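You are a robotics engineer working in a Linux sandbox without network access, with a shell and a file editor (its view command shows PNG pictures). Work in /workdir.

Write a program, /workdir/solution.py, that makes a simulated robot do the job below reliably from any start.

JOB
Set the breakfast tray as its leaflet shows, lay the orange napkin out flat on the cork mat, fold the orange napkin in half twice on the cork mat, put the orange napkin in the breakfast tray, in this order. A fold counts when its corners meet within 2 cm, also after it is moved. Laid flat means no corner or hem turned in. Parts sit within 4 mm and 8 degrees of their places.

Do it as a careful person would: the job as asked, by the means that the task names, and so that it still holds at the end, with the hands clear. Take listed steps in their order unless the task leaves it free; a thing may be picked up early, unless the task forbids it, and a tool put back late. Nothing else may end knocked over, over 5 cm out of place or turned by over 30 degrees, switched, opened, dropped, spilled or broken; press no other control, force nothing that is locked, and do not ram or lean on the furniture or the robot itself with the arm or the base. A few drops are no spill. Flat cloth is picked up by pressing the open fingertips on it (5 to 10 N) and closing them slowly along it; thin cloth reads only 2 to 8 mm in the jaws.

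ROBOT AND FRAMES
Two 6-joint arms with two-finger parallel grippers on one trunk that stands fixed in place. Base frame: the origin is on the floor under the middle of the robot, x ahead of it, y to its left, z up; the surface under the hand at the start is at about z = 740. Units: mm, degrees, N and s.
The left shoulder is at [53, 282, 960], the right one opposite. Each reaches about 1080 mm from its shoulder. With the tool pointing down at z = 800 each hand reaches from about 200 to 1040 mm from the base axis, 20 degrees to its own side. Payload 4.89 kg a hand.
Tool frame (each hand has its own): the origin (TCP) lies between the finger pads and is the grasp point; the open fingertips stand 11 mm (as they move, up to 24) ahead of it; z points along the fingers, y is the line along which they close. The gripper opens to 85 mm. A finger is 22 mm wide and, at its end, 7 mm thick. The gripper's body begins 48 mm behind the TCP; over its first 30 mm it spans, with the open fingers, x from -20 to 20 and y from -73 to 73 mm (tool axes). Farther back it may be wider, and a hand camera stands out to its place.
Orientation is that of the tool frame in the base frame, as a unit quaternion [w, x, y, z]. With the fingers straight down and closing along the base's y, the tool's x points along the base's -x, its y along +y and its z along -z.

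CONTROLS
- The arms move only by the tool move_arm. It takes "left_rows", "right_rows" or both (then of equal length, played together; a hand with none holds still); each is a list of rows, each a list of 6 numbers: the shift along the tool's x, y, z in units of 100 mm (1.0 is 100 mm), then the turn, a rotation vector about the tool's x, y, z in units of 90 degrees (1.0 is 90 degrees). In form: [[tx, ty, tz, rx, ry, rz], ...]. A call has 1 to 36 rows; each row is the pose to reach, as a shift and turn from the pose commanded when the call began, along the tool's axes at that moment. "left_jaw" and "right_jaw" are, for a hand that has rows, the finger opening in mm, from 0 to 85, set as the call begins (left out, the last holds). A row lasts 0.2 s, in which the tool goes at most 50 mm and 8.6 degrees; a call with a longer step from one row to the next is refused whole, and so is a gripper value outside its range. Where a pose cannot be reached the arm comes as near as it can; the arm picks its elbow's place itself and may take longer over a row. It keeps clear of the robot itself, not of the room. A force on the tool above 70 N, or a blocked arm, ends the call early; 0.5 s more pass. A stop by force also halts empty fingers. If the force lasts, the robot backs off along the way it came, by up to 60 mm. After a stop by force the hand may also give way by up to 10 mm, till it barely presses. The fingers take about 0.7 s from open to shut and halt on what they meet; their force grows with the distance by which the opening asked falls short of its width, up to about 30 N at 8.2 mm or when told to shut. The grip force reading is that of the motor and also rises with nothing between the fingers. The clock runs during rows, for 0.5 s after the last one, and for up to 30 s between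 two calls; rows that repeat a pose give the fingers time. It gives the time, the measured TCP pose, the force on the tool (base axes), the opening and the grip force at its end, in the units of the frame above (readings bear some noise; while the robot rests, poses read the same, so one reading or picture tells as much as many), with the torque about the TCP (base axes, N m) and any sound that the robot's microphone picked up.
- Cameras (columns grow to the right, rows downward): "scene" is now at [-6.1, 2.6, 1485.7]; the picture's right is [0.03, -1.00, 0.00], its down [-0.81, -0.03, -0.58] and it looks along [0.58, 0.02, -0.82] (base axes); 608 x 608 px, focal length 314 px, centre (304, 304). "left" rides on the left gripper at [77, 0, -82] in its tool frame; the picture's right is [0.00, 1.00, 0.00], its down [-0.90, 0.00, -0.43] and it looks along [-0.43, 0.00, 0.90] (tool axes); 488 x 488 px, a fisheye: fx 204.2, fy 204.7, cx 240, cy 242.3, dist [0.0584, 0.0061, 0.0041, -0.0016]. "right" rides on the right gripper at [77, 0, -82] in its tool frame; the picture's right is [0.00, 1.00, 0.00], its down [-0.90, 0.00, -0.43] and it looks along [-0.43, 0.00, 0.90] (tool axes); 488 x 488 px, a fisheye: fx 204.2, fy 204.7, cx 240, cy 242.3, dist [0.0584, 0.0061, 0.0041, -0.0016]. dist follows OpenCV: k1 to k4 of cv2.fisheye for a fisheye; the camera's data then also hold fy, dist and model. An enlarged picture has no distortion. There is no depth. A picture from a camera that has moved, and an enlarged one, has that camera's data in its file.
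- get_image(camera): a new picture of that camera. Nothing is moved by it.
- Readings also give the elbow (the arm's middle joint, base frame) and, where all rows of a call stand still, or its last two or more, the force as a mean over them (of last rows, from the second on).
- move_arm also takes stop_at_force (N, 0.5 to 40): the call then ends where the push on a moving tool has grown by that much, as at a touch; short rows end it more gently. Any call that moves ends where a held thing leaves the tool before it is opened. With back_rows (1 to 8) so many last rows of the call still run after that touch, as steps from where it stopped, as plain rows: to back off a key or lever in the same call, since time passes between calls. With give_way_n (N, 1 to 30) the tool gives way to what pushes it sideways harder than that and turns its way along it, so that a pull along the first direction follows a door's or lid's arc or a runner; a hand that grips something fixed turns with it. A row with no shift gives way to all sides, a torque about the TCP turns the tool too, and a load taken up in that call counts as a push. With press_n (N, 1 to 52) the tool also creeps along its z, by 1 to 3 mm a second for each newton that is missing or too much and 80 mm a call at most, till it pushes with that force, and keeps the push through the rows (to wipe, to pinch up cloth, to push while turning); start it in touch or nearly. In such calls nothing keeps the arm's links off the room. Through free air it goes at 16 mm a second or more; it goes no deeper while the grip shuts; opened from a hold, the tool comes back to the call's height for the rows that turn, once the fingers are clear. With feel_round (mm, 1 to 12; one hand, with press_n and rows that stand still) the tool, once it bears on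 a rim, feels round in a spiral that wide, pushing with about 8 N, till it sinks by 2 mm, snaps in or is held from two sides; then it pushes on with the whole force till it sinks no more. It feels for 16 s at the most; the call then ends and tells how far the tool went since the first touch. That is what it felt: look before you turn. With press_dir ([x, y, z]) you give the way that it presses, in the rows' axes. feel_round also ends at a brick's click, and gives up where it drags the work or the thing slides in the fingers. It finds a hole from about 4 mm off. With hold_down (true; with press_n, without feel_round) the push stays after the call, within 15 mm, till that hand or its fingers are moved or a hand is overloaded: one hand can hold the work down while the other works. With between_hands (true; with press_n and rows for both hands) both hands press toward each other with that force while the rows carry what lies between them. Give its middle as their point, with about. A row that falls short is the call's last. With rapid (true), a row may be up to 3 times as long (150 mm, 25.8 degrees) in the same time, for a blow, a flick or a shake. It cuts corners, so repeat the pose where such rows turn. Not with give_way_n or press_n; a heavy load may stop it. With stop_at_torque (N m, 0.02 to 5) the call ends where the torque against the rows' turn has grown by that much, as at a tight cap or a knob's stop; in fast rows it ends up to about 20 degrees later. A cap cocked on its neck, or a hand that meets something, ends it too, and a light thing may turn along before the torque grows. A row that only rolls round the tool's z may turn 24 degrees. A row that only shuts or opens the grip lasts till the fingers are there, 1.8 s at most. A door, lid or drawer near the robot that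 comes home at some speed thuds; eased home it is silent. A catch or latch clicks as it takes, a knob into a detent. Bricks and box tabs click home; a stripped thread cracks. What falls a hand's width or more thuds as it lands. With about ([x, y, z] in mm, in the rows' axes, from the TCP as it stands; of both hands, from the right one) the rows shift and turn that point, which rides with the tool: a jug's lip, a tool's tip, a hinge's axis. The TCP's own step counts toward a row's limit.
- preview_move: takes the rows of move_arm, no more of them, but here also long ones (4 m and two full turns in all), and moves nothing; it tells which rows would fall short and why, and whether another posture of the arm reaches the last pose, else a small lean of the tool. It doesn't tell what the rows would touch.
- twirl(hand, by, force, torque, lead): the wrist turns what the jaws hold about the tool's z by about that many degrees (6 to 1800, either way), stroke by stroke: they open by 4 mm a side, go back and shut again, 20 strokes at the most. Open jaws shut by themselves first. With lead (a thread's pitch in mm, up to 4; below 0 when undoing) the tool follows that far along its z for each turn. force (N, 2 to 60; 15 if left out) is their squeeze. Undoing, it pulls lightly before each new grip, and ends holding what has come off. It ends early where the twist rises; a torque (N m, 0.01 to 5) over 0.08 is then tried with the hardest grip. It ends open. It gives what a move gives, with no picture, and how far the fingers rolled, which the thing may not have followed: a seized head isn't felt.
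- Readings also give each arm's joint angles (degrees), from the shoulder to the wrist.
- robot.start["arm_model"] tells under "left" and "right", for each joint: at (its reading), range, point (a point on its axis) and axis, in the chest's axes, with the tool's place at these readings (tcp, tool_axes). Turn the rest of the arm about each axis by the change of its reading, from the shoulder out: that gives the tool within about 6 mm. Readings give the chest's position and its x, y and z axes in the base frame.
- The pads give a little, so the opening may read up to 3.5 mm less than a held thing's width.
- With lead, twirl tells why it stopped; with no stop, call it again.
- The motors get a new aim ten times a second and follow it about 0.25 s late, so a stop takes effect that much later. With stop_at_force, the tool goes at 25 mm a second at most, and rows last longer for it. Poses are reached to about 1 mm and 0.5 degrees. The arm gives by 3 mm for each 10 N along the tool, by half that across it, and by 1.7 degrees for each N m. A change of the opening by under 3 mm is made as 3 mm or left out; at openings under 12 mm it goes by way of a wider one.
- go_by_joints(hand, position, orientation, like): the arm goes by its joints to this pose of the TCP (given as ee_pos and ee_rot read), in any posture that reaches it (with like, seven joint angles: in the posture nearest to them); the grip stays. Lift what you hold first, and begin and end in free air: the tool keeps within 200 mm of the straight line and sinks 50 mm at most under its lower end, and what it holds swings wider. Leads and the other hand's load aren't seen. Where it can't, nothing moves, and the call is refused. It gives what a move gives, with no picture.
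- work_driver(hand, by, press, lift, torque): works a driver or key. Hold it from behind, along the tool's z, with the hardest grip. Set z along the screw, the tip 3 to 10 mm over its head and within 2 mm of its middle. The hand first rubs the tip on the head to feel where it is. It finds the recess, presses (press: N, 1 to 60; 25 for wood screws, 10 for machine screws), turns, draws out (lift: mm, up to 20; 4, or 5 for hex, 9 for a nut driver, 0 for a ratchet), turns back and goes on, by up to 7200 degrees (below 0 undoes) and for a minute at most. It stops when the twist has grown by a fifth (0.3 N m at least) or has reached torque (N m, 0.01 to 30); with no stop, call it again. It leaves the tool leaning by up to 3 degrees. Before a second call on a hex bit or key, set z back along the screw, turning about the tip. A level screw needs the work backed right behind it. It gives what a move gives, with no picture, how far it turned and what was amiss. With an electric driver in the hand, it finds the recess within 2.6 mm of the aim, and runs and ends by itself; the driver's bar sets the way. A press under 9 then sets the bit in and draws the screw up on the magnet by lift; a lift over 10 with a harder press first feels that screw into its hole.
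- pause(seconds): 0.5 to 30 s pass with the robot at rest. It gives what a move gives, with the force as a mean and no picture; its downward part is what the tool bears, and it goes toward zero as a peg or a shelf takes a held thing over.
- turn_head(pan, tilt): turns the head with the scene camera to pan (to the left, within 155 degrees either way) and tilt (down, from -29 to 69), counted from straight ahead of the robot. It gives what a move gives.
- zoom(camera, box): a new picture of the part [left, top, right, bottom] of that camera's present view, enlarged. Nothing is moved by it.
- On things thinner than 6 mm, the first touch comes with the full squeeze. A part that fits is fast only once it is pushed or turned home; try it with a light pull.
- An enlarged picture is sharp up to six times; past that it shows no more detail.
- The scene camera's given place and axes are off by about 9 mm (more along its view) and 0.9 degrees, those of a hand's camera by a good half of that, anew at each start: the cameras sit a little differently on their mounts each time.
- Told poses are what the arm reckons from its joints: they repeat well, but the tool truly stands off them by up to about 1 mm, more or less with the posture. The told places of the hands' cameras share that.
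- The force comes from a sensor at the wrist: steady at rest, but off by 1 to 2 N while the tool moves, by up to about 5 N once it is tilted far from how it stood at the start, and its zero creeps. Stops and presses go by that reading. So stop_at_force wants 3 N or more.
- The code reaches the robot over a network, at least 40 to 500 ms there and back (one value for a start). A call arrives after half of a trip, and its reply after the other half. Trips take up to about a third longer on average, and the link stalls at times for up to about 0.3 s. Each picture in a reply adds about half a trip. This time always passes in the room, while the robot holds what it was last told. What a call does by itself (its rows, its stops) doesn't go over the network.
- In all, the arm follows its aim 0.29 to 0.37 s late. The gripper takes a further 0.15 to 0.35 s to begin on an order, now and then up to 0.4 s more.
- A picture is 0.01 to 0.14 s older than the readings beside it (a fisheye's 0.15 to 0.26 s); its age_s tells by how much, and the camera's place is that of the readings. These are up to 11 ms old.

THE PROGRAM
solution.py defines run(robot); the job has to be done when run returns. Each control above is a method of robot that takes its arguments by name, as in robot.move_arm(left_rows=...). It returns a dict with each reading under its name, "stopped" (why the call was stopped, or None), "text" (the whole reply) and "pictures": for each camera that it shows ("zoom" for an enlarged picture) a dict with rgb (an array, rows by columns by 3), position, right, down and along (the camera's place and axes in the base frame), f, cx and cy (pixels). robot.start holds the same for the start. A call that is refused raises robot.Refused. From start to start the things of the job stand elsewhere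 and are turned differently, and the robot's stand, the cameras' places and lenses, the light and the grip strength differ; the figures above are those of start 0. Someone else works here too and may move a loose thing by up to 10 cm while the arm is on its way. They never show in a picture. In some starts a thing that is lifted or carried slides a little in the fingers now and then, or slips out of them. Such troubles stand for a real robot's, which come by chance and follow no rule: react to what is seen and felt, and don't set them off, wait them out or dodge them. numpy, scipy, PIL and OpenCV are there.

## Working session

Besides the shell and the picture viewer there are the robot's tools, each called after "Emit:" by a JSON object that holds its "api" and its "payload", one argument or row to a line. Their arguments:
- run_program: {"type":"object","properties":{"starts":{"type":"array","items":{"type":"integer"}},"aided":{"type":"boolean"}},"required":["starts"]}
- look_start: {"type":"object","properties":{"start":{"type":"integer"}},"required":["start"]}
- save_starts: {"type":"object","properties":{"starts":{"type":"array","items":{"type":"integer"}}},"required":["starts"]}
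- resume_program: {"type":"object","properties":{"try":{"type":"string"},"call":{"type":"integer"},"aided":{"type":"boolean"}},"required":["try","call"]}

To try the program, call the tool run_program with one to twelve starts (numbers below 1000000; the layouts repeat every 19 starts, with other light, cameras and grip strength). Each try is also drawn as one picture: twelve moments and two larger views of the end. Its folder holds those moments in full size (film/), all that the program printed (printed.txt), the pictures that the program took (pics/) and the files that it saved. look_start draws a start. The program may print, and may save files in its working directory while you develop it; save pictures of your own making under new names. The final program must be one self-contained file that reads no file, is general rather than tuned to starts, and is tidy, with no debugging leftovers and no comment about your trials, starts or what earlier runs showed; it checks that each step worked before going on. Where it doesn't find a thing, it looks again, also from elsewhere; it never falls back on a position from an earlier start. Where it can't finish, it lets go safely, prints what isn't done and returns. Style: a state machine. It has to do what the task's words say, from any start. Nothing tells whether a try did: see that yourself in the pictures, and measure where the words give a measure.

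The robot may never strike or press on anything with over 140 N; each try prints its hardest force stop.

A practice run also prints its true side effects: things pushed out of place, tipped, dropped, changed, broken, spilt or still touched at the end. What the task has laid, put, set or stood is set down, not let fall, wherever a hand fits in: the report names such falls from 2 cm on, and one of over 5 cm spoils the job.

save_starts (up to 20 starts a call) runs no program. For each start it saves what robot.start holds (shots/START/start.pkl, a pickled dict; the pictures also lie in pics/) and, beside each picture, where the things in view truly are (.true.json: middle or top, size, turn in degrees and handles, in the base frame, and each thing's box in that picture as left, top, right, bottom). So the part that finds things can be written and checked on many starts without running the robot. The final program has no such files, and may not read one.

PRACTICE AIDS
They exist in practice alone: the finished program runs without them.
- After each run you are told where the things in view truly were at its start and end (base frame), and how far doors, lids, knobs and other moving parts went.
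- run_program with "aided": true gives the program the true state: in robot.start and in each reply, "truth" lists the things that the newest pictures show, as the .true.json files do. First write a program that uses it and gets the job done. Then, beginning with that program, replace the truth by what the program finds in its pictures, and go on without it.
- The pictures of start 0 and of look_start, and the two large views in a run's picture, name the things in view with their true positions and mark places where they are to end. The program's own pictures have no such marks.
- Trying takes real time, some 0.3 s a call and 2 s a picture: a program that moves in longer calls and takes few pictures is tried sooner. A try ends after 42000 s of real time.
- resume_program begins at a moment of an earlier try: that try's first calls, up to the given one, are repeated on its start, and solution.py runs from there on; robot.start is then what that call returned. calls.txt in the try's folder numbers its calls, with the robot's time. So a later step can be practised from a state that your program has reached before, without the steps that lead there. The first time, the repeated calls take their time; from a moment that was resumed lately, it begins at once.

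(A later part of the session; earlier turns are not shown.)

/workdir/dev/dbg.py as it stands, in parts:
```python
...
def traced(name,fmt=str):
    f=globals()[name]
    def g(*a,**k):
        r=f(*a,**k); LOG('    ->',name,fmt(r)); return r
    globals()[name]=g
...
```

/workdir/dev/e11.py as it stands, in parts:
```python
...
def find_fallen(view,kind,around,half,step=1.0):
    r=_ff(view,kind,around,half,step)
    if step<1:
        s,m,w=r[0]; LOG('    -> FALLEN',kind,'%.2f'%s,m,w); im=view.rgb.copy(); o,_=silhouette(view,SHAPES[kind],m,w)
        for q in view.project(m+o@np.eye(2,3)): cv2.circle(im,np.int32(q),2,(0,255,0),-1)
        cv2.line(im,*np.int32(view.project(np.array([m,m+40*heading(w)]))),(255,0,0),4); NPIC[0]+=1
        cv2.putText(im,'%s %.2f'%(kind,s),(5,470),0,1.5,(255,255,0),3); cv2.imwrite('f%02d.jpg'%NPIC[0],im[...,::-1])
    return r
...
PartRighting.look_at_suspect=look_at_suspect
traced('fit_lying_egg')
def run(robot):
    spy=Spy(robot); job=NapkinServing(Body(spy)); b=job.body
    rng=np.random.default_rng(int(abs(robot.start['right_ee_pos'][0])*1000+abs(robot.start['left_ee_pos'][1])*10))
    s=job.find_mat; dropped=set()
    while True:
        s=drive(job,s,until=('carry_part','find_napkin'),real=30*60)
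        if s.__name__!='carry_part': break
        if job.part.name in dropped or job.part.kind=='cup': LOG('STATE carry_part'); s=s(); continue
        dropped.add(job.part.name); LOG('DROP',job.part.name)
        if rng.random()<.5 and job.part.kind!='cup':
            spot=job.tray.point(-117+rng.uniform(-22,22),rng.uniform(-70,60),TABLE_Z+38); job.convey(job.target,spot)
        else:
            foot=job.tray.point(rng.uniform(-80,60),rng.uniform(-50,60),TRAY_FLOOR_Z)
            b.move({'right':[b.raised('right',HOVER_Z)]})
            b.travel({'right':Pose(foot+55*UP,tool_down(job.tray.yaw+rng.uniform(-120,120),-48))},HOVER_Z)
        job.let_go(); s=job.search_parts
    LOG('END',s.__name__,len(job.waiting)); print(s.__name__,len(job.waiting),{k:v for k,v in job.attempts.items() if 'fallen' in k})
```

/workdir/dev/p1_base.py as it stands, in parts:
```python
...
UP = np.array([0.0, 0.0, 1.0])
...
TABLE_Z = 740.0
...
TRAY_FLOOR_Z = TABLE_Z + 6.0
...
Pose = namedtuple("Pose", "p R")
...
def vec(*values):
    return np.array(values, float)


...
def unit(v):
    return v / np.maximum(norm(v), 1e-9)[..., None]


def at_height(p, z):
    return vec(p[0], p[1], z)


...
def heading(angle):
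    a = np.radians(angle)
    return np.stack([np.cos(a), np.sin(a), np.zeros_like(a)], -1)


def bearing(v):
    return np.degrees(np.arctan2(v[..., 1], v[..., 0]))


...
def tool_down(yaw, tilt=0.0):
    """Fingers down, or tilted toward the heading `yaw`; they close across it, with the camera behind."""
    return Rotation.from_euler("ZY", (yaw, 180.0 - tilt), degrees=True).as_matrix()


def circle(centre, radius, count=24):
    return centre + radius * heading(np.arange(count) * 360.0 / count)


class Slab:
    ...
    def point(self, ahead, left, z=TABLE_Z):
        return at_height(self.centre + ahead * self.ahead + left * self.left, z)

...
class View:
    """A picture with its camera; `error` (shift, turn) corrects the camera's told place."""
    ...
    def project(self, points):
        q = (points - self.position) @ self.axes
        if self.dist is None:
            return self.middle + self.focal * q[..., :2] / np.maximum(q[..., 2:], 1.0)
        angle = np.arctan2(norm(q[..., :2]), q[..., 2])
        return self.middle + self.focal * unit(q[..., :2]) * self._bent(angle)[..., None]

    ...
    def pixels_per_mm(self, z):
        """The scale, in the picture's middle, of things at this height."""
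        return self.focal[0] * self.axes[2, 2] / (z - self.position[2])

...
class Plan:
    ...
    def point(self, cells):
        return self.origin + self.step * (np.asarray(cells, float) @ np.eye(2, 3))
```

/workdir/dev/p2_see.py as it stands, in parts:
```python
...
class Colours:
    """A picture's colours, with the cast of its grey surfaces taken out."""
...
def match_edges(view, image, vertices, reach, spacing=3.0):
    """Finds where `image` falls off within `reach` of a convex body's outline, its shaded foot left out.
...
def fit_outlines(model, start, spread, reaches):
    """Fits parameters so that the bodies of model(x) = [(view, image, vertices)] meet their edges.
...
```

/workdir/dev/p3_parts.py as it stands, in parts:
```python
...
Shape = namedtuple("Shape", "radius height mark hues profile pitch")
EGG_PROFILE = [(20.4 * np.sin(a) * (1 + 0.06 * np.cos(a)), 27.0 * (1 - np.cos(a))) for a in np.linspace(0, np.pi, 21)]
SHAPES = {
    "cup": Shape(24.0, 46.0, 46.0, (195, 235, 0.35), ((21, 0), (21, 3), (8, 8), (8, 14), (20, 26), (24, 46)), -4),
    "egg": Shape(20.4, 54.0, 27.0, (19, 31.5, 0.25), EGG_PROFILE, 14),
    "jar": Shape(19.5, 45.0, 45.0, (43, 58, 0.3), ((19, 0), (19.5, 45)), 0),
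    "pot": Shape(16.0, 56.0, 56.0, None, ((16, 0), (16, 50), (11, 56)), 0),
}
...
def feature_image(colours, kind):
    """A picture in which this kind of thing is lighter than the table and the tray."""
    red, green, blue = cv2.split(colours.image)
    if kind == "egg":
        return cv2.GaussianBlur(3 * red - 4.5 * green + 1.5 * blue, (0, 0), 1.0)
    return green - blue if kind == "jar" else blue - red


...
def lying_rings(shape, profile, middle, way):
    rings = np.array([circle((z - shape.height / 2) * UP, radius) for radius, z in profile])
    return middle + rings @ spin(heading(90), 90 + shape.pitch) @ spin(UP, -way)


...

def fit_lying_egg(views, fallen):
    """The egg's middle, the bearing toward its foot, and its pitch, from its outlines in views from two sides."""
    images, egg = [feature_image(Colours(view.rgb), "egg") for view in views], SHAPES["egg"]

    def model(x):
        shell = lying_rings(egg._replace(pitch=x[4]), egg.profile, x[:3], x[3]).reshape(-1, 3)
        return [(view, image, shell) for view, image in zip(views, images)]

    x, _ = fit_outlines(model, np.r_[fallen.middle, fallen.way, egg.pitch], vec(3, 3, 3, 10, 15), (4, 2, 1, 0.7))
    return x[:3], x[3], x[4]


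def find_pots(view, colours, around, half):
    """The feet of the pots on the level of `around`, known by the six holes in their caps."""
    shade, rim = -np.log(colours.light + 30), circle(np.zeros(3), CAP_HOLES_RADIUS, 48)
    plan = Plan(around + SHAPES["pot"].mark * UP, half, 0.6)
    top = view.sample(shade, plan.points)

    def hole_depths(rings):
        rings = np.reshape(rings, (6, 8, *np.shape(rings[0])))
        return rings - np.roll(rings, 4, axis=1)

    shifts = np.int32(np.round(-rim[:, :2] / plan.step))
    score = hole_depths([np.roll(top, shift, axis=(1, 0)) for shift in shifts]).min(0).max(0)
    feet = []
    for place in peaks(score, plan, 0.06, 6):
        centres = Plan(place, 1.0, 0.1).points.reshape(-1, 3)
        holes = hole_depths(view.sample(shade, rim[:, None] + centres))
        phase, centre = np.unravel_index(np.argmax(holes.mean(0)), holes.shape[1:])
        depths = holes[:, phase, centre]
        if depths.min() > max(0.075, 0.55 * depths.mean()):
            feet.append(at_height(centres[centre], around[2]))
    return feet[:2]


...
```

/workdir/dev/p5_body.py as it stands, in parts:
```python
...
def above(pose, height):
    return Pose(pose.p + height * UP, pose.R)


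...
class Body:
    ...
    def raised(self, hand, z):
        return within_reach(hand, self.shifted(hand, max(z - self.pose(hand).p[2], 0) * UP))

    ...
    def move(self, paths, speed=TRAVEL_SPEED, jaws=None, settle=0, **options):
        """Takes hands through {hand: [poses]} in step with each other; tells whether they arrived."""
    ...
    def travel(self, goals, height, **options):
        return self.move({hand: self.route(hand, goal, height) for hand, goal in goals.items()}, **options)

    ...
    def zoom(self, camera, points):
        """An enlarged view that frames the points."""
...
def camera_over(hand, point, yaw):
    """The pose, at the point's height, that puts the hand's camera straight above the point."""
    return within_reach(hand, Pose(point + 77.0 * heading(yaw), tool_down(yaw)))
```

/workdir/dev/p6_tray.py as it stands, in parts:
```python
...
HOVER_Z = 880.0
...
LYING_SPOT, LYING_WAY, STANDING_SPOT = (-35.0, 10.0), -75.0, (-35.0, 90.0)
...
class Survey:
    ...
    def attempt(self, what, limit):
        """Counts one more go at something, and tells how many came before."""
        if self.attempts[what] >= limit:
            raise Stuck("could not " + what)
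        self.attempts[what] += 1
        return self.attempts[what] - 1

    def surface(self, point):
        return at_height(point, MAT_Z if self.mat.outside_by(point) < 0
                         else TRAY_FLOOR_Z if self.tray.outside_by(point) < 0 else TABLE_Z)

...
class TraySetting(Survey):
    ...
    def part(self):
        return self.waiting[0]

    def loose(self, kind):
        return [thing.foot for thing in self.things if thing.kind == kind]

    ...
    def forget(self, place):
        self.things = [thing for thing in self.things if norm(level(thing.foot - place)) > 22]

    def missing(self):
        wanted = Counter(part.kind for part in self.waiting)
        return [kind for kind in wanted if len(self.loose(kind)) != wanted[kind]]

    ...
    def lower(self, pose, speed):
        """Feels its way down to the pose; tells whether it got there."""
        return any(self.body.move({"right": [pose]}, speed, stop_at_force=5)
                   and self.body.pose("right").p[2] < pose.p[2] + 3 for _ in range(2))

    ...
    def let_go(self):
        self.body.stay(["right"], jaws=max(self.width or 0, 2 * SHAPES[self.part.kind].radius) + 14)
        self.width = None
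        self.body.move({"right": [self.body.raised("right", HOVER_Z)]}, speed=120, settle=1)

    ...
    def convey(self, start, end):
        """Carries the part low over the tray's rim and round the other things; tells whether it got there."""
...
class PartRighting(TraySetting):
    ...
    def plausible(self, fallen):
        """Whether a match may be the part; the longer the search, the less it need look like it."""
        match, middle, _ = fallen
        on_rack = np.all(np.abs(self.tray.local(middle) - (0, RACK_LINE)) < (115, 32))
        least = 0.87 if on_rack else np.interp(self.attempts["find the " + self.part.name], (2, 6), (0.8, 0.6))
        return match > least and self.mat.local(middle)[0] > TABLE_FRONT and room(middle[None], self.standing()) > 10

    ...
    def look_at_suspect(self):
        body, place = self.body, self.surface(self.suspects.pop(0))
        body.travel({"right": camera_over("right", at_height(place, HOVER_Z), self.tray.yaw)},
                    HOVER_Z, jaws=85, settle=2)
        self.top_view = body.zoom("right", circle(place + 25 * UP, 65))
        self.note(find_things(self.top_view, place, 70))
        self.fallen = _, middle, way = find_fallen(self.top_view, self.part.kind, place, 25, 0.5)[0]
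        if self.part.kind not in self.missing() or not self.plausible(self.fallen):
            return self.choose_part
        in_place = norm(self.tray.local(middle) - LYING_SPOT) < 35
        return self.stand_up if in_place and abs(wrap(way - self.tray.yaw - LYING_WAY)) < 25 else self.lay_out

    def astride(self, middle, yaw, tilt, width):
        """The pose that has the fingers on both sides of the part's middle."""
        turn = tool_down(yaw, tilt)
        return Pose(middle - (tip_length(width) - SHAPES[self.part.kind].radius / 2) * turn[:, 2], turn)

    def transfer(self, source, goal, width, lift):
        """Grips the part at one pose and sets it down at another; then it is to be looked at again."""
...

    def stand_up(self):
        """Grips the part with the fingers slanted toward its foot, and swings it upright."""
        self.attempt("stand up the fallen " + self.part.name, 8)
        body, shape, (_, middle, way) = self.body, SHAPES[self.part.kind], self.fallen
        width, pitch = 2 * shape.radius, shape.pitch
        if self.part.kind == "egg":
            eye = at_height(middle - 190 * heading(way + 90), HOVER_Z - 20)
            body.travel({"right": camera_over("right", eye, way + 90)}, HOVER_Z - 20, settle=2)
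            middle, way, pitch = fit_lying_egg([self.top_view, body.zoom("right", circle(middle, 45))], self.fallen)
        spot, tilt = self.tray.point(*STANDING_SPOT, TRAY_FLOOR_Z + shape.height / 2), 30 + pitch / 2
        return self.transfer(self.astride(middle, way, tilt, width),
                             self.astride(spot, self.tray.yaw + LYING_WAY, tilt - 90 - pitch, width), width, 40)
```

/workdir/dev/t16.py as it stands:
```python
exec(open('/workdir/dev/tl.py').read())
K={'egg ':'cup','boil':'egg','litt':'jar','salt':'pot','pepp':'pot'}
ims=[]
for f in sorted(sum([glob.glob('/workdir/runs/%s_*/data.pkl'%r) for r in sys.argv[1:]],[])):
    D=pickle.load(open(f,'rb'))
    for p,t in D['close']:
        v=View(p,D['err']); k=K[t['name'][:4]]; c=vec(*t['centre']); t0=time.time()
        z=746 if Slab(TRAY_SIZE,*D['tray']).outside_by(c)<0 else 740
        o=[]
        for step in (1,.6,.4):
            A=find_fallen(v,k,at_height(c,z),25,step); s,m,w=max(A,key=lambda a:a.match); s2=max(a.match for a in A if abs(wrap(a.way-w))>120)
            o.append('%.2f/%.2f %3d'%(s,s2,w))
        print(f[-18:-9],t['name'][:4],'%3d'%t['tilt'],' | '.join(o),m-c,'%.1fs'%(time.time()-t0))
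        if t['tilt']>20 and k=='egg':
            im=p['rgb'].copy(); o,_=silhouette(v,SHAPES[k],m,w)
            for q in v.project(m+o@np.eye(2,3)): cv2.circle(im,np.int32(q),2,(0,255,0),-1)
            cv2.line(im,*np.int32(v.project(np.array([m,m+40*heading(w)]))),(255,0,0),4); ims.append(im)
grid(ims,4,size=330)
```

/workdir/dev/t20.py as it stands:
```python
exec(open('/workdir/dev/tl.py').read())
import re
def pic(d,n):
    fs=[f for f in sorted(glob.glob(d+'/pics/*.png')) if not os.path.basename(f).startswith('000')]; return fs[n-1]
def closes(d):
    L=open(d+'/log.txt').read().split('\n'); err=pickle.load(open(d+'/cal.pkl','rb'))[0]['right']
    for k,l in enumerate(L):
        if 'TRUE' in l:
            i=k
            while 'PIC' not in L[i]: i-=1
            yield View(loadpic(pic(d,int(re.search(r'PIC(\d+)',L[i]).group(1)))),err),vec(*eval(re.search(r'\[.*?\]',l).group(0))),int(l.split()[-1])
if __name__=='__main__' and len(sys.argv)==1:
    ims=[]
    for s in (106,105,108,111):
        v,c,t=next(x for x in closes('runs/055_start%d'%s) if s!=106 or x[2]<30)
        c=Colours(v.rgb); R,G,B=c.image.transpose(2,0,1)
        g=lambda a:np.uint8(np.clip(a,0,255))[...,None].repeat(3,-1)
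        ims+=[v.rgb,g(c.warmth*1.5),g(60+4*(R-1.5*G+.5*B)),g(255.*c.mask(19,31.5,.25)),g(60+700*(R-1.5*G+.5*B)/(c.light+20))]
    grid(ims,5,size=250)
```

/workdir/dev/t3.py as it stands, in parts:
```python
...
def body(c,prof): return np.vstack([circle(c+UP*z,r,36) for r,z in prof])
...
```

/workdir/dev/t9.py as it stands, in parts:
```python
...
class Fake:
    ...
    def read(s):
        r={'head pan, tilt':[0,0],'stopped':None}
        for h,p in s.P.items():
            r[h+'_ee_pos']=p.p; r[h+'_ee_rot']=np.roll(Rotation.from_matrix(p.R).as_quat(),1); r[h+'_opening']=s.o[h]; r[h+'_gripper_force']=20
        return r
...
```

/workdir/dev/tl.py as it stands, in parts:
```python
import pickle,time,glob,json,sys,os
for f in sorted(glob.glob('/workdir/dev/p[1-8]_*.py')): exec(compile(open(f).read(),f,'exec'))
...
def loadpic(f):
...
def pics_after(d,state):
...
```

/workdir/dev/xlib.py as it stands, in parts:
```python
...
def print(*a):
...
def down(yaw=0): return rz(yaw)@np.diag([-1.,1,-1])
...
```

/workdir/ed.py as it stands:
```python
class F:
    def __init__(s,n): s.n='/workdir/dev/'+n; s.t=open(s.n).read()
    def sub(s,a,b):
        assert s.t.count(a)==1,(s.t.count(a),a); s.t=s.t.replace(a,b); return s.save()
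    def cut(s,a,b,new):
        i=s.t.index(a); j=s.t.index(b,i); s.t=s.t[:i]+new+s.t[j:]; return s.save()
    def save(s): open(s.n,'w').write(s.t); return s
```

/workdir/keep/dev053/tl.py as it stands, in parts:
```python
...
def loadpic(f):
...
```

Emit:
{"api": "run_program", "payload": {
  "starts": [105,106,108,109,110,111],
  "aided": true
}}

```text
start 105: the program ran to its end; ended at 565 s after 316 calls; force stops 0; side effects: none; picture: runs/056_start105/film.png
truly, at the start (base frame, mm): egg cup middle [304.0, -320.0, 763.0], turned -86.0 degrees; boiled egg middle [357.0, -513.0, 767.0], turned -100.0 degrees; salt pot middle [276.0, -90.0, 768.0], turned -67.0 degrees; pepper pot middle [273.0, -212.0, 768.0], turned 132.0 degrees; little jam jar middle [332.0, -235.0, 762.0], turned -95.0 degrees; orange napkin middle [419.0, 458.0, 762.0], its own corners [[398.0, 476.0, 741.0], [432.0, 374.0, 743.0], [368.0, 499.0, 754.0], [419.0, 560.0, 741.0]], 17% lying open; cork mat top [463.0, 125.0, 743.0], turned -90.0 degrees; breakfast tray top [488.0, -220.0, 746.0], turned -90.0 degrees; breakfast tray middle [488.0, -260.0, 752.0], turned -90.0 degrees; breakfast tray leaflet middle [796.0, -89.0, 873.0], turned -82.0 degrees; egg ring middle [306.0, -402.0, 746.0], turned -90.0 degrees
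truly, at the end (base frame, mm): egg cup middle [568.0, -379.0, 769.0], turned -85.0 degrees; boiled egg middle [568.0, -380.0, 797.0], turned 1.0 degrees; salt pot middle [456.0, -379.0, 774.0], turned -81.0 degrees; pepper pot middle [405.0, -379.0, 774.0], turned -111.0 degrees; little jam jar middle [510.0, -379.0, 768.0], turned 2.0 degrees; orange napkin middle [419.0, 458.0, 762.0], its own corners [[398.0, 476.0, 741.0], [432.0, 374.0, 743.0], [368.0, 499.0, 754.0], [419.0, 560.0, 741.0]], 17% lying open; cork mat top [463.0, 125.0, 743.0], turned -90.0 degrees; breakfast tray top [487.0, -220.0, 746.0], turned -90.0 degrees; egg ring middle [306.0, -402.0, 746.0], turned -90.0 degrees; breakfast tray middle [487.0, -260.0, 752.0], turned -90.0 degrees; brownie middle [388.0, -812.0, 762.0], turned -87.0 degrees
find_napkin 0 {'lay out the fallen boiled egg': 1, 'stand up the fallen boiled egg': 1, 'lay out the fallen jam jar': 1, 'stand up the fallen jam jar': 1, 'lay out the fallen salt pot': 1, 'stand up the fallen salt pot': 1, 'lay out the fallen pepper pot': 1, 'stand up the fallen pepper pot': 1}

start 106: the program ran to its end; ended at 733 s after 358 calls; force stops 0; side effects: none; picture: runs/056_start106/film.png
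truly, at the start (base frame, mm): egg cup middle [749.0, -420.0, 763.0], turned -77.0 degrees; boiled egg middle [675.0, -278.0, 767.0], turned -47.0 degrees; salt pot middle [633.0, -57.0, 768.0], turned -101.0 degrees; pepper pot middle [627.0, -119.0, 768.0], turned -100.0 degrees; little jam jar middle [645.0, -186.0, 762.0], turned -13.0 degrees; orange napkin middle [843.0, 474.0, 759.0], its own corners [[812.0, 479.0, 743.0], [851.0, 384.0, 742.0], [792.0, 528.0, 764.0], [805.0, 546.0, 741.0]], 20% lying open; cork mat top [813.0, 175.0, 743.0], turned -90.0 degrees; breakfast tray top [838.0, -170.0, 746.0], turned -90.0 degrees; egg ring middle [656.0, -352.0, 746.0], turned -90.0 degrees; breakfast tray middle [838.0, -210.0, 752.0], turned -90.0 degrees
truly, at the end (base frame, mm): egg cup middle [918.0, -330.0, 769.0], turned -24.0 degrees; boiled egg middle [918.0, -330.0, 797.0], turned -59.0 degrees; salt pot middle [806.0, -330.0, 774.0], turned -14.0 degrees; pepper pot middle [754.0, -330.0, 774.0], turned 50.0 degrees; little jam jar middle [862.0, -330.0, 768.0], turned 113.0 degrees; orange napkin middle [843.0, 474.0, 759.0], its own corners [[812.0, 479.0, 743.0], [851.0, 384.0, 742.0], [792.0, 528.0, 764.0], [805.0, 546.0, 741.0]], 20% lying open; cork mat top [813.0, 175.0, 743.0], turned -90.0 degrees; breakfast tray top [837.0, -170.0, 746.0], turned -90.0 degrees; egg ring middle [656.0, -352.0, 746.0], turned -90.0 degrees; breakfast tray middle [837.0, -210.0, 752.0], turned -90.0 degrees; breakfast tray leaflet middle [1103.0, -239.0, 873.0], turned -94.0 degrees; brownie middle [738.0, -762.0, 762.0], turned -87.0 degrees
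find_napkin 0 {'lay out the fallen boiled egg': 2, 'stand up the fallen boiled egg': 2, 'lay out the fallen jam jar': 1, 'stand up the fallen jam jar': 1, 'lay out the fallen salt pot': 1, 'stand up the fallen salt pot': 1, 'lay out the fallen pepper pot': 1, 'stand up the fallen pepper pot': 1}

start 108: the program ran to its end; ended at 554 s after 324 calls; force stops 0; side effects: none; picture: runs/056_start108/film.png
truly, at the start (base frame, mm): egg cup middle [676.0, -323.0, 763.0], turned -90.0 degrees; boiled egg middle [697.0, -496.0, 767.0], turned 25.0 degrees; salt pot middle [614.0, -178.0, 768.0], turned -75.0 degrees; pepper pot middle [650.0, -85.0, 768.0], turned -9.0 degrees; little jam jar middle [674.0, -253.0, 762.0], turned -64.0 degrees; orange napkin middle [879.0, 426.0, 762.0], its own corners [[844.0, 438.0, 743.0], [888.0, 346.0, 742.0], [842.0, 396.0, 780.0], [839.0, 506.0, 741.0]], 18% lying open; cork mat top [813.0, 125.0, 743.0], turned -90.0 degrees; breakfast tray top [838.0, -220.0, 746.0], turned -90.0 degrees; egg ring middle [656.0, -402.0, 746.0], turned -90.0 degrees; breakfast tray middle [838.0, -260.0, 752.0], turned -90.0 degrees
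truly, at the end (base frame, mm): egg cup middle [918.0, -379.0, 769.0], turned -131.0 degrees; boiled egg middle [918.0, -379.0, 797.0], turned 120.0 degrees; salt pot middle [806.0, -379.0, 774.0], turned -154.0 degrees; pepper pot middle [753.0, -378.0, 774.0], turned 91.0 degrees; little jam jar middle [860.0, -379.0, 768.0], turned -156.0 degrees; orange napkin middle [879.0, 426.0, 762.0], its own corners [[844.0, 438.0, 743.0], [888.0, 346.0, 742.0], [842.0, 396.0, 780.0], [839.0, 506.0, 741.0]], 18% lying open; cork mat top [813.0, 125.0, 743.0], turned -90.0 degrees; breakfast tray top [837.0, -220.0, 746.0], turned -90.0 degrees; egg ring middle [656.0, -402.0, 746.0], turned -90.0 degrees; breakfast tray middle [837.0, -260.0, 752.0], turned -90.0 degrees; brownie middle [738.0, -812.0, 762.0], turned -87.0 degrees
find_napkin 0 {'stand up the fallen boiled egg': 1, 'lay out the fallen jam jar': 1, 'stand up the fallen jam jar': 1, 'lay out the fallen salt pot': 1, 'stand up the fallen salt pot': 1, 'lay out the fallen pepper pot': 1, 'stand up the fallen pepper pot': 1}

start 109: the program ran to its end; ended at 666 s after 346 calls; force stops 0; side effects: none; picture: runs/056_start109/film.png
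truly, at the start (base frame, mm): egg cup middle [248.0, -669.0, 763.0], turned -108.0 degrees; boiled egg middle [295.0, -572.0, 767.0], turned 139.0 degrees; salt pot middle [380.0, -494.0, 768.0], turned -135.0 degrees; pepper pot middle [352.0, -542.0, 768.0], turned -121.0 degrees; little jam jar middle [320.0, -634.0, 762.0], turned -144.0 degrees; orange napkin middle [854.0, -250.0, 763.0], its own corners [[865.0, -211.0, 741.0], [785.0, -297.0, 743.0], [850.0, -216.0, 767.0], [958.0, -195.0, 741.0]], 20% lying open; cork mat top [663.0, -486.0, 743.0], turned -135.0 degrees; breakfast tray top [437.0, -748.0, 746.0], turned -135.0 degrees; egg ring middle [180.0, -748.0, 746.0], turned -135.0 degrees; breakfast tray middle [409.0, -776.0, 752.0], turned -135.0 degrees; lemon square middle [18.0, -1167.0, 762.0], turned -137.0 degrees; brownie middle [-52.0, -1096.0, 762.0], turned -132.0 degrees; breakfast tray leaflet middle [596.0, -1009.0, 873.0], turned -132.0 degrees; cooling board middle [-47.0, -1162.0, 745.0], turned -135.0 degrees
truly, at the end (base frame, mm): egg cup middle [380.0, -916.0, 769.0], turned -109.0 degrees; boiled egg middle [379.0, -916.0, 796.0], turned 42.0 degrees; salt pot middle [300.0, -837.0, 774.0], turned -48.0 degrees; pepper pot middle [263.0, -799.0, 774.0], turned -6.0 degrees; little jam jar middle [338.0, -876.0, 768.0], turned -42.0 degrees; orange napkin middle [854.0, -250.0, 763.0], its own corners [[865.0, -211.0, 741.0], [785.0, -297.0, 743.0], [850.0, -216.0, 767.0], [958.0, -195.0, 741.0]], 20% lying open; cork mat top [663.0, -486.0, 743.0], turned -135.0 degrees; breakfast tray top [436.0, -747.0, 746.0], turned -135.0 degrees; egg ring middle [180.0, -748.0, 746.0], turned -135.0 degrees; breakfast tray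 middle [407.0, -775.0, 752.0], turned -135.0 degrees; breakfast tray leaflet middle [596.0, -1009.0, 873.0], turned -132.0 degrees; brownie middle [-52.0, -1096.0, 762.0], turned -132.0 degrees
find_napkin 0 {'lay out the fallen boiled egg': 2, 'stand up the fallen boiled egg': 2, 'lay out the fallen jam jar': 1, 'stand up the fallen jam jar': 1, 'lay out the fallen salt pot': 1, 'stand up the fallen salt pot': 1, 'lay out the fallen pepper pot': 1, 'stand up the fallen pepper pot': 1}

start 110: the program ran to its end; ended at 647 s after 337 calls; force stops 0; side effects: none; picture: runs/056_start110/film.png
truly, at the start (base frame, mm): egg cup middle [500.0, -469.0, 763.0], turned -94.0 degrees; boiled egg middle [536.0, -650.0, 767.0], turned -106.0 degrees; salt pot middle [523.0, -261.0, 768.0], turned -31.0 degrees; pepper pot middle [501.0, -324.0, 768.0], turned 58.0 degrees; little jam jar middle [512.0, -405.0, 762.0], turned -91.0 degrees; orange napkin middle [691.0, 272.0, 760.0], its own corners [[650.0, 294.0, 742.0], [703.0, 197.0, 743.0], [687.0, 369.0, 761.0], [646.0, 352.0, 741.0]], 19% lying open; cork mat top [663.0, -25.0, 743.0], turned -90.0 degrees; breakfast tray top [688.0, -370.0, 746.0], turned -90.0 degrees; breakfast tray middle [688.0, -410.0, 752.0], turned -90.0 degrees; egg ring middle [506.0, -552.0, 746.0], turned -90.0 degrees; breakfast tray leaflet middle [998.0, -417.0, 873.0], turned -87.0 degrees
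truly, at the end (base frame, mm): egg cup middle [768.0, -529.0, 769.0], turned -105.0 degrees; boiled egg middle [768.0, -529.0, 797.0], turned 91.0 degrees; salt pot middle [657.0, -529.0, 774.0], turned 72.0 degrees; pepper pot middle [603.0, -529.0, 774.0], turned 164.0 degrees; little jam jar middle [710.0, -529.0, 768.0], turned 27.0 degrees; orange napkin middle [691.0, 272.0, 760.0], its own corners [[650.0, 294.0, 742.0], [703.0, 197.0, 743.0], [687.0, 369.0, 761.0], [646.0, 352.0, 741.0]], 19% lying open; cork mat top [663.0, -25.0, 743.0], turned -90.0 degrees; breakfast tray top [687.0, -370.0, 746.0], turned -90.0 degrees; egg ring middle [506.0, -552.0, 746.0], turned -90.0 degrees; breakfast tray middle [687.0, -410.0, 752.0], turned -90.0 degrees; breakfast tray leaflet middle [998.0, -417.0, 873.0], turned -87.0 degrees; brownie middle [588.0, -962.0, 762.0], turned -87.0 degrees
find_napkin 0 {'lay out the fallen boiled egg': 1, 'stand up the fallen boiled egg': 1, 'lay out the fallen jam jar': 1, 'stand up the fallen jam jar': 1, 'lay out the fallen salt pot': 1, 'stand up the fallen salt pot': 1, 'lay out the fallen pepper pot': 1, 'stand up the fallen pepper pot': 1}

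start 111: the program ran to its end; ended at 513 s after 288 calls; force stops 0; side effects: none; picture: runs/056_start111/film.png
truly, at the start (base frame, mm): egg cup middle [662.0, -385.0, 763.0], turned -93.0 degrees; boiled egg middle [661.0, -507.0, 771.0], turned -78.0 degrees; salt pot middle [605.0, -87.0, 768.0], turned -94.0 degrees; pepper pot middle [677.0, -233.0, 768.0], turned 162.0 degrees; little jam jar middle [641.0, -306.0, 762.0], turned -81.0 degrees; orange napkin middle [854.0, 369.0, 760.0], its own corners [[823.0, 384.0, 741.0], [879.0, 289.0, 741.0], [840.0, 369.0, 776.0], [837.0, 489.0, 741.0]], 23% lying open; cork mat top [813.0, 75.0, 743.0], turned -90.0 degrees; breakfast tray top [838.0, -270.0, 746.0], turned -90.0 degrees; egg ring middle [661.0, -507.0, 746.0], turned -78.0 degrees; breakfast tray middle [838.0, -310.0, 752.0], turned -90.0 degrees
truly, at the end (base frame, mm): egg cup middle [919.0, -430.0, 769.0], turned -97.0 degrees; boiled egg middle [919.0, -429.0, 797.0], turned -73.0 degrees; salt pot middle [807.0, -430.0, 774.0], turned 9.0 degrees; pepper pot middle [755.0, -429.0, 774.0], turned -85.0 degrees; little jam jar middle [861.0, -430.0, 768.0], turned 28.0 degrees; orange napkin middle [854.0, 369.0, 760.0], its own corners [[823.0, 384.0, 741.0], [879.0, 289.0, 741.0], [840.0, 369.0, 776.0], [837.0, 489.0, 741.0]], 23% lying open; cork mat top [813.0, 75.0, 743.0], turned -90.0 degrees; breakfast tray top [838.0, -270.0, 746.0], turned -90.0 degrees; egg ring middle [661.0, -506.0, 746.0], turned -77.0 degrees; breakfast tray middle [838.0, -310.0, 752.0], turned -90.0 degrees; breakfast tray leaflet middle [1118.0, -328.0, 873.0], turned -94.0 degrees; brownie middle [738.0, -862.0,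 762.0], turned -87.0 degrees
find_napkin 0 {'lay out the fallen jam jar': 1, 'stand up the fallen jam jar': 1, 'lay out the fallen salt pot': 1, 'stand up the fallen salt pot': 1, 'lay out the fallen pepper pot': 1, 'stand up the fallen pepper pot': 1}
```

```bash
cd /workdir; mkdir -p keep/dev056 && cp dev/p*.py keep/dev056/; for s in 105 106 108 109 110 111; do echo "== $s"; sed -n '/DROP boiled/,/DROP jam/p' runs/056_start$s/log.txt | grep -E "^STATE (stand_up|pick)|FALLEN|TRUE|fit_lying" | cut -c1-130; done; ls runs/056_start109 | head -50 | tr '\n' ' '; ls runs/056_start109/pics | tail -3
```

```text
== 105
    -> FALLEN egg 0.94 [ 448.3 -236.   766.4] 170
    -> TRUE boiled egg [449.0, -237.0, 767.0] [-38.8  22.5] 116
    -> FALLEN egg 0.98 [ 454.2 -254.3  766.4] 285
    -> TRUE boiled egg [455.0, -255.0, 767.0] [-32.8   4.5] 93
STATE stand_up
    -> fit_lying_egg (array([ 454.2, -254.8,  767.4]), np.float64(284.28546954271314), np.float64(4.686723520973534))
    -> FALLEN egg 0.69 [ 452.9 -162.1  766.4] 255
    -> TRUE boiled egg [452.0, -167.0, 773.0] [-35.8  92.5] 0
STATE pick_part
STATE pick_part
== 106
    -> FALLEN egg 0.90 [ 797.3 -228.5  766.4] 170
    -> TRUE boiled egg [797.0, -229.0, 766.0] [-40.7 -18.9] 96
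    -> FALLEN egg 0.91 [ 802.5 -200.   766.4] 280
    -> TRUE boiled egg [802.0, -200.0, 766.0] [-35.6  10.1] 101
STATE stand_up
    -> fit_lying_egg (array([ 802.1, -199.2,  767.1]), np.float64(278.5019338486955), np.float64(14.206352192968113))
    -> FALLEN egg 0.55 [ 791.4 -125.   766.4] 50
    -> TRUE boiled egg [772.0, -145.0, 766.0] [-65.4  65.2] 99
STATE pick_part
    -> FALLEN egg 0.97 [ 772.5 -144.8  766.4] 45
    -> TRUE boiled egg [772.0, -145.0, 766.0] [-65.4  65.2] 99
    -> FALLEN egg 0.95 [ 803.3 -199.9  766.4] 285
    -> TRUE boiled egg [803.0, -200.0, 765.0] [-34.6  10. ] 101
STATE stand_up
    -> fit_lying_egg (array([ 803. , -199.6,  766.5]), np.float64(285.14938617333536), np.float64(10.36451489744547))
    -> FALLEN egg 0.67 [ 802.  -114.2  766.4] 270
    -> TRUE boiled egg [801.0, -119.0, 773.0] [-36.3  91.1] 0
STATE pick_part
STATE pick_part
== 108
    -> FALLEN egg 0.95 [ 796.8 -220.4  766.4] 275
    -> TRUE boiled egg [797.0, -220.0, 766.0] [-39.8  39.9] 99
STATE stand_up
    -> fit_lying_egg (array([ 796.8, -220.8,  766.6]), np.float64(274.8776695463445), np.float64(10.98618463383566))
    -> FALLEN egg 0.69 [ 801.8 -164.   766.4] 275
    -> TRUE boiled egg [802.0, -169.0, 773.0] [-34.8  90.9] 0
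STATE pick_part
STATE pick_part
== 109
STATE pick_part
    -> FALLEN egg 0.92 [ 436.9 -799.1  766.4] 20
    -> TRUE boiled egg [436.0, -800.0, 767.0] [35.6  2.2] 115
    -> FALLEN egg 0.96 [ 391.1 -752.3  766.4] 240
    -> TRUE boiled egg [390.0, -753.0, 767.0] [-30.2   3.3] 94
STATE stand_up
    -> fit_lying_egg (array([ 390.9, -752.2,  767.6]), np.float64(236.63909558282276), np.float64(6.9791308934090655))
    -> FALLEN egg 0.47 [ 430.  -706.3  766.4] 245
    -> TRUE boiled egg [423.0, -715.0, 767.0] [-33.4  53.5] 92
STATE pick_part
    -> FALLEN egg 0.97 [ 422.9 -714.7  766.4] 35
    -> TRUE boiled egg [423.0, -715.0, 767.0] [-33.4  53.5] 92
    -> FALLEN egg 0.96 [ 392.4 -744.2  766.4] 245
    -> TRUE boiled egg [392.0, -745.0, 767.0] [-34.4  10.4] 91
STATE stand_up
    -> fit_lying_egg (array([ 392.4, -744.8,  767.9]), np.float64(240.0114777616208), np.float64(3.225899042771528))
    -> FALLEN egg 0.72 [ 445.6 -683.8  766.4] 205
    -> TRUE boiled egg [441.0, -686.0, 772.0] [-41.   86.8] 18
STATE pick_part
STATE pick_part
== 110
    -> FALLEN egg 0.95 [ 608.7 -440.1  766.4] 80
    -> TRUE boiled egg [608.0, -441.0, 766.0] [-79.2 -32.4] 99
    -> FALLEN egg 0.96 [ 653.3 -396.3  766.4] 290
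    -> TRUE boiled egg [653.0, -398.0, 765.0] [-34.1  10.6] 101
STATE stand_up
    -> fit_lying_egg (array([ 653.3, -396.5,  766.1]), np.float64(296.11501201630944), np.float64(10.441253167848812))
    -> FALLEN egg 0.72 [ 650.5 -313.3  766.4] 280
    -> TRUE boiled egg [651.0, -319.0, 773.0] [-36.1  89.6] 0
STATE pick_part
STATE pick_part
== 111
STATE pick_part
STATE pick_part
cal.pkl calls.txt f01.jpg f02.jpg f03.jpg f04.jpg f05.jpg f06.jpg f07.jpg f08.jpg f09.jpg f10.jpg f11.jpg f12.jpg f13.jpg f14.jpg f15.jpg film film.png log.txt pics printed.txt solution.py 379_zoom.png
393_zoom.json
393_zoom.png
```

```bash
cd /workdir && python3 - <<'E'
from ed import F
F('p3_parts.py').cut('def fit_lying_egg(','def find_pots(','''def fit_egg(views, middle, way, pitch):
    """The egg's middle, the bearing toward its foot, and its pitch, from its outlines in views from two sides."""
    images = [feature_image(Colours(view.rgb), "egg") for view in views]
    shell = lying_rings(SHAPES["egg"]._replace(pitch=pitch), EGG_PROFILE, np.zeros(3), way).reshape(-1, 3)

    def placed(x):
        return middle + x[:3] + Rotation.from_rotvec(x[3:]).apply(shell)

    x, _ = fit_outlines(lambda x: [(view, image, placed(x)) for view, image in zip(views, images)],
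                        np.zeros(6), vec(3, 3, 3, 0.3, 0.3, 0.3), (4, 2, 1, 0.7))
    foot, *_, top = placed(x)
    return middle + x[:3], bearing(foot - top), np.degrees(np.arcsin(unit(foot - top)[2]))


''')
E
cat > dev/t22.py <<'E'
exec(open('/workdir/dev/t20.py').read().split("if __name__")[0])
S=[]
for d in sorted(glob.glob('runs/056_*')):
    L=open(d+'/log.txt').read().split('\n'); err=pickle.load(open(d+'/cal.pkl','rb'))[0]['right']
    for k,l in enumerate(L):
        if 'fit_lying' in l:
            I=[i for i in range(k) if 'PIC' in L[i]][-2:]; V=[View(loadpic(pic(d,int(re.search(r'PIC(\d+)',L[i]).group(1)))),err) for i in I]
            t=[x for x in L[:k] if 'TRUE' in x][-1]; f=[x for x in L[:k] if 'FALLEN' in x][-1]
            S.append((V,vec(*eval(re.search(r'\[.*?\]',t).group(0))),int(f.split()[-1]),int(t.split()[-1])-90))
for r,h,a in ((20.4,27,.06),(20.4,27,.04),(20.4,27,.08),(20.4,27,.10),(20.7,27,.08),(20.4,27.4,.08),(20.2,27,.08)):
    EGG_PROFILE=[(r*np.sin(t)*(1+a*np.cos(t)),27-h*np.cos(t)) for t in np.linspace(0,np.pi,21)]
    E=[];R=[]
    for V,c,w,p in S:
        m,w2,p2=fit_egg(V,c,w,14); E.append(p2-p)
        sh=lying_rings(SHAPES['egg']._replace(pitch=p2),EGG_PROFILE,m,w2).reshape(-1,3)
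        for v in V:
            W,N,P,s=match_edges(v,feature_image(Colours(v.rgb),'egg'),sh,.7); R.append(np.sum((v.project(W@sh)-P)*N,1)/v.pixels_per_mm(766))
    R=np.concatenate(R); print(r,h,a,np.array(E),'resid mean %.2f sd %.3f'%(R.mean(),R.std()))
E
python3 dev/t22.py
```

```text
20.4 27 0.06 [1.2 3.5 1.5 1.6 3.1 2.  0.3] resid mean 0.00 sd 0.282
20.4 27 0.04 [3.5 5.1 2.8 2.2 4.9 3.2 1. ] resid mean -0.01 sd 0.309
20.4 27 0.08 [ 0.6  1.6  0.3  0.6  1.2  0.9 -0.7] resid mean 0.02 sd 0.273
20.4 27 0.1 [-0.1  0.1 -1.7 -0.6 -0.4 -0.3 -1.3] resid mean 0.03 sd 0.266
20.7 27 0.08 [ 1.   1.2 -0.1  0.4  0.2  0.9  1.6] resid mean 0.11 sd 0.295
20.4 27.4 0.08 [3.9 5.2 3.7 3.1 4.  3.7 2.7] resid mean 0.04 sd 0.290
20.2 27 0.08 [ 0.7  1.7  0.3  0.5  1.3  0.3 -1.9] resid mean -0.04 sd 0.285
```

```bash
cd /workdir && python3 - <<'E'
from ed import F
F('p3_parts.py').sub('(1 + 0.06 * np.cos(a))','(1 + 0.09 * np.cos(a))')
f=F('p6_tray.py').sub('''        self.fallen = _, middle, way = find_fallen(self.top_view, self.part.kind, place, 25, 0.5)[0]
        if self.part.kind not in self.missing() or not self.plausible(self.fallen):
            return self.choose_part
''','''        if self.part.kind not in self.missing():
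            return self.check_egg if self.part.kind == "egg" else self.choose_part
        self.fallen = _, middle, way = find_fallen(self.top_view, self.part.kind, place, 25, 0.5)[0]
        if not self.plausible(self.fallen):
            return self.choose_part
''')
f.t=f.t[:f.t.index('    def stand_up(self):')]+'''    def swing_upright(self, middle, way, pitch):
        """Grips the part with the fingers slanted toward its foot, and turns that foot down."""
        self.attempt("stand up the fallen " + self.part.name, 8)
        self.forget(middle)
        shape, tilt = SHAPES[self.part.kind], 30 + pitch / 2
        width, spot = 2 * shape.radius, self.tray.point(*STANDING_SPOT, TRAY_FLOOR_Z + shape.height / 2)
        return self.transfer(self.astride(middle, way, tilt, width),
                             self.astride(spot, self.tray.yaw + LYING_WAY, tilt - 90 - pitch, width), width, 40)

    def measure_egg(self, middle, way, pitch):
        """Looks at the egg from the side as well, since it rests at many angles."""
        eye = at_height(middle - 190 * heading(way + 90), HOVER_Z - 20)
        self.body.travel({"right": camera_over("right", eye, way + 90)}, HOVER_Z - 20, settle=2)
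        return fit_egg([self.top_view, self.body.zoom("right", circle(middle, 45))], middle, way, pitch)

    def stand_up(self):
        lie = self.fallen.middle, self.fallen.way, SHAPES[self.part.kind].pitch
        return self.swing_upright(*(self.measure_egg(*lie) if self.part.kind == "egg" else lie))

    def check_egg(self):
        middle = self.surface(self.loose("egg")[0]) + SHAPES["egg"].mark * UP
        middle, way, pitch = self.measure_egg(middle, self.tray.yaw + LYING_WAY, -90)
        return self.choose_part if pitch < -81 else self.swing_upright(middle, way, pitch)
'''
f.save()
F('e11.py').sub("traced('fit_lying_egg')","traced('fit_egg')").sub("if job.part.name in dropped or job.part.kind=='cup':","if job.part.kind not in ('egg',) and job.part.name in dropped or job.part.kind=='cup' or len(log)>2 and job.part.kind=='egg':").sub("dropped=set()","dropped=set(); log=[]").sub("dropped.add(job.part.name);","dropped.add(job.part.name); log.append(1);").sub("if rng.random()<.5 and job.part.kind!='cup':\n            spot=job.tray.point(-117+rng.uniform(-22,22),rng.uniform(-70,60),TABLE_Z+38); job.convey(job.target,spot)","""if job.part.kind=='egg' and len(log)==2:
            R=tool_down(job.tray.yaw+rng.uniform(-120,120),-17); b.move({'right':[b.raised('right',HOVER_Z)]})
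            P=Pose(job.tray.point(0,40,TRAY_FLOOR_Z+27)-14*R[:,2],R); b.travel({'right':above(P,25)},HOVER_Z); job.lower(above(P,-4),10)
            job.let_go(); job.suspects=[P.p]; s=job.choose_part; continue
        elif rng.random()<.7:
            spot=job.tray.point(-117+rng.uniform(-22,22),rng.uniform(-70,60),TABLE_Z+38) if rng.random()<.7 else job.tray.point(rng.uniform(-40,60),rng.uniform(-115,-60),TRAY_FLOOR_Z+30)
            job.convey(job.target,spot)""")
E
python3 dev/t21.py | head -12; python3 dev/t16.py 054 | grep boil; ./mx e11.py
```

```text
76 0.6 0.1 0.3 | seat [1.1 0.6 0. ]
77 0.8 0.8 0.1 0.5 | seat [1.7 1.3 0. ]
78 0.8 0.1 0.4 | seat [ 1.7 -0.2  0. ]
79 1.0 0.1 0.4 | seat [1.2 0.2 0. ]
80 0.8 0.8 0.5 0.1 0.4 | seat [0.4 0.6 0. ]
81 0.8 0.8 0.1 0.5 1.5 | seat [1.9 0.2 0. ]
85 0.8 0.1 0.4 | seat [ 0.4 -0.6  0. ]
86 1.0 0.1 0.3 | seat [1.7 2.  0. ]
87 0.6 0.1 0.4 | seat [2.2 0.8 0. ]
90 0.6 0.6 0.6 0.6 0.6 0.8 0.1 0.3 | seat [0.9 0.2 0. ]
91 0.8 0.8 0.1 0.4 | seat [2.1 0.9 0. ]
93 0.9 0.1 0.4 | seat [ 0.8 -1.   0. ]
_start100 boil  75 0.86/0.86 330 | 0.82/0.81 330 | 0.78/0.74 148 [-0.2 -0.2 -8.6] 0.9s
_start104 boil 117 0.98/0.97 270 | 0.96/0.94  84 | 0.95/0.89  84 [ 0.2 -0.2 -0.6] 0.8s
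4_start95 boil 100 0.98/0.97 270 | 0.99/0.95 276 | 0.97/0.89 276 [ 0.2 -0.2  0.4] 0.7s
4_start96 boil 117 0.95/0.92 180 | 0.95/0.88 186 | 0.92/0.80 184 [-0.6  1.  -0.6] 0.7s
4_start97 boil 113 1.00/0.93 260 | 0.98/0.93 258 | 0.95/0.93 252 [ 1.8  3.  -0.6] 0.7s
4_start98 boil 112 0.99/0.95 100 | 0.98/0.87 102 | 0.97/0.81 104 [-2.2  0.6 -0.6] 0.7s
4_start99 boil  77 0.99/0.97 150 | 0.99/0.92 144 | 0.94/0.87 148 [ 0.6  0.2 -8.6] 0.8s
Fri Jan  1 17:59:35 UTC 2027
```

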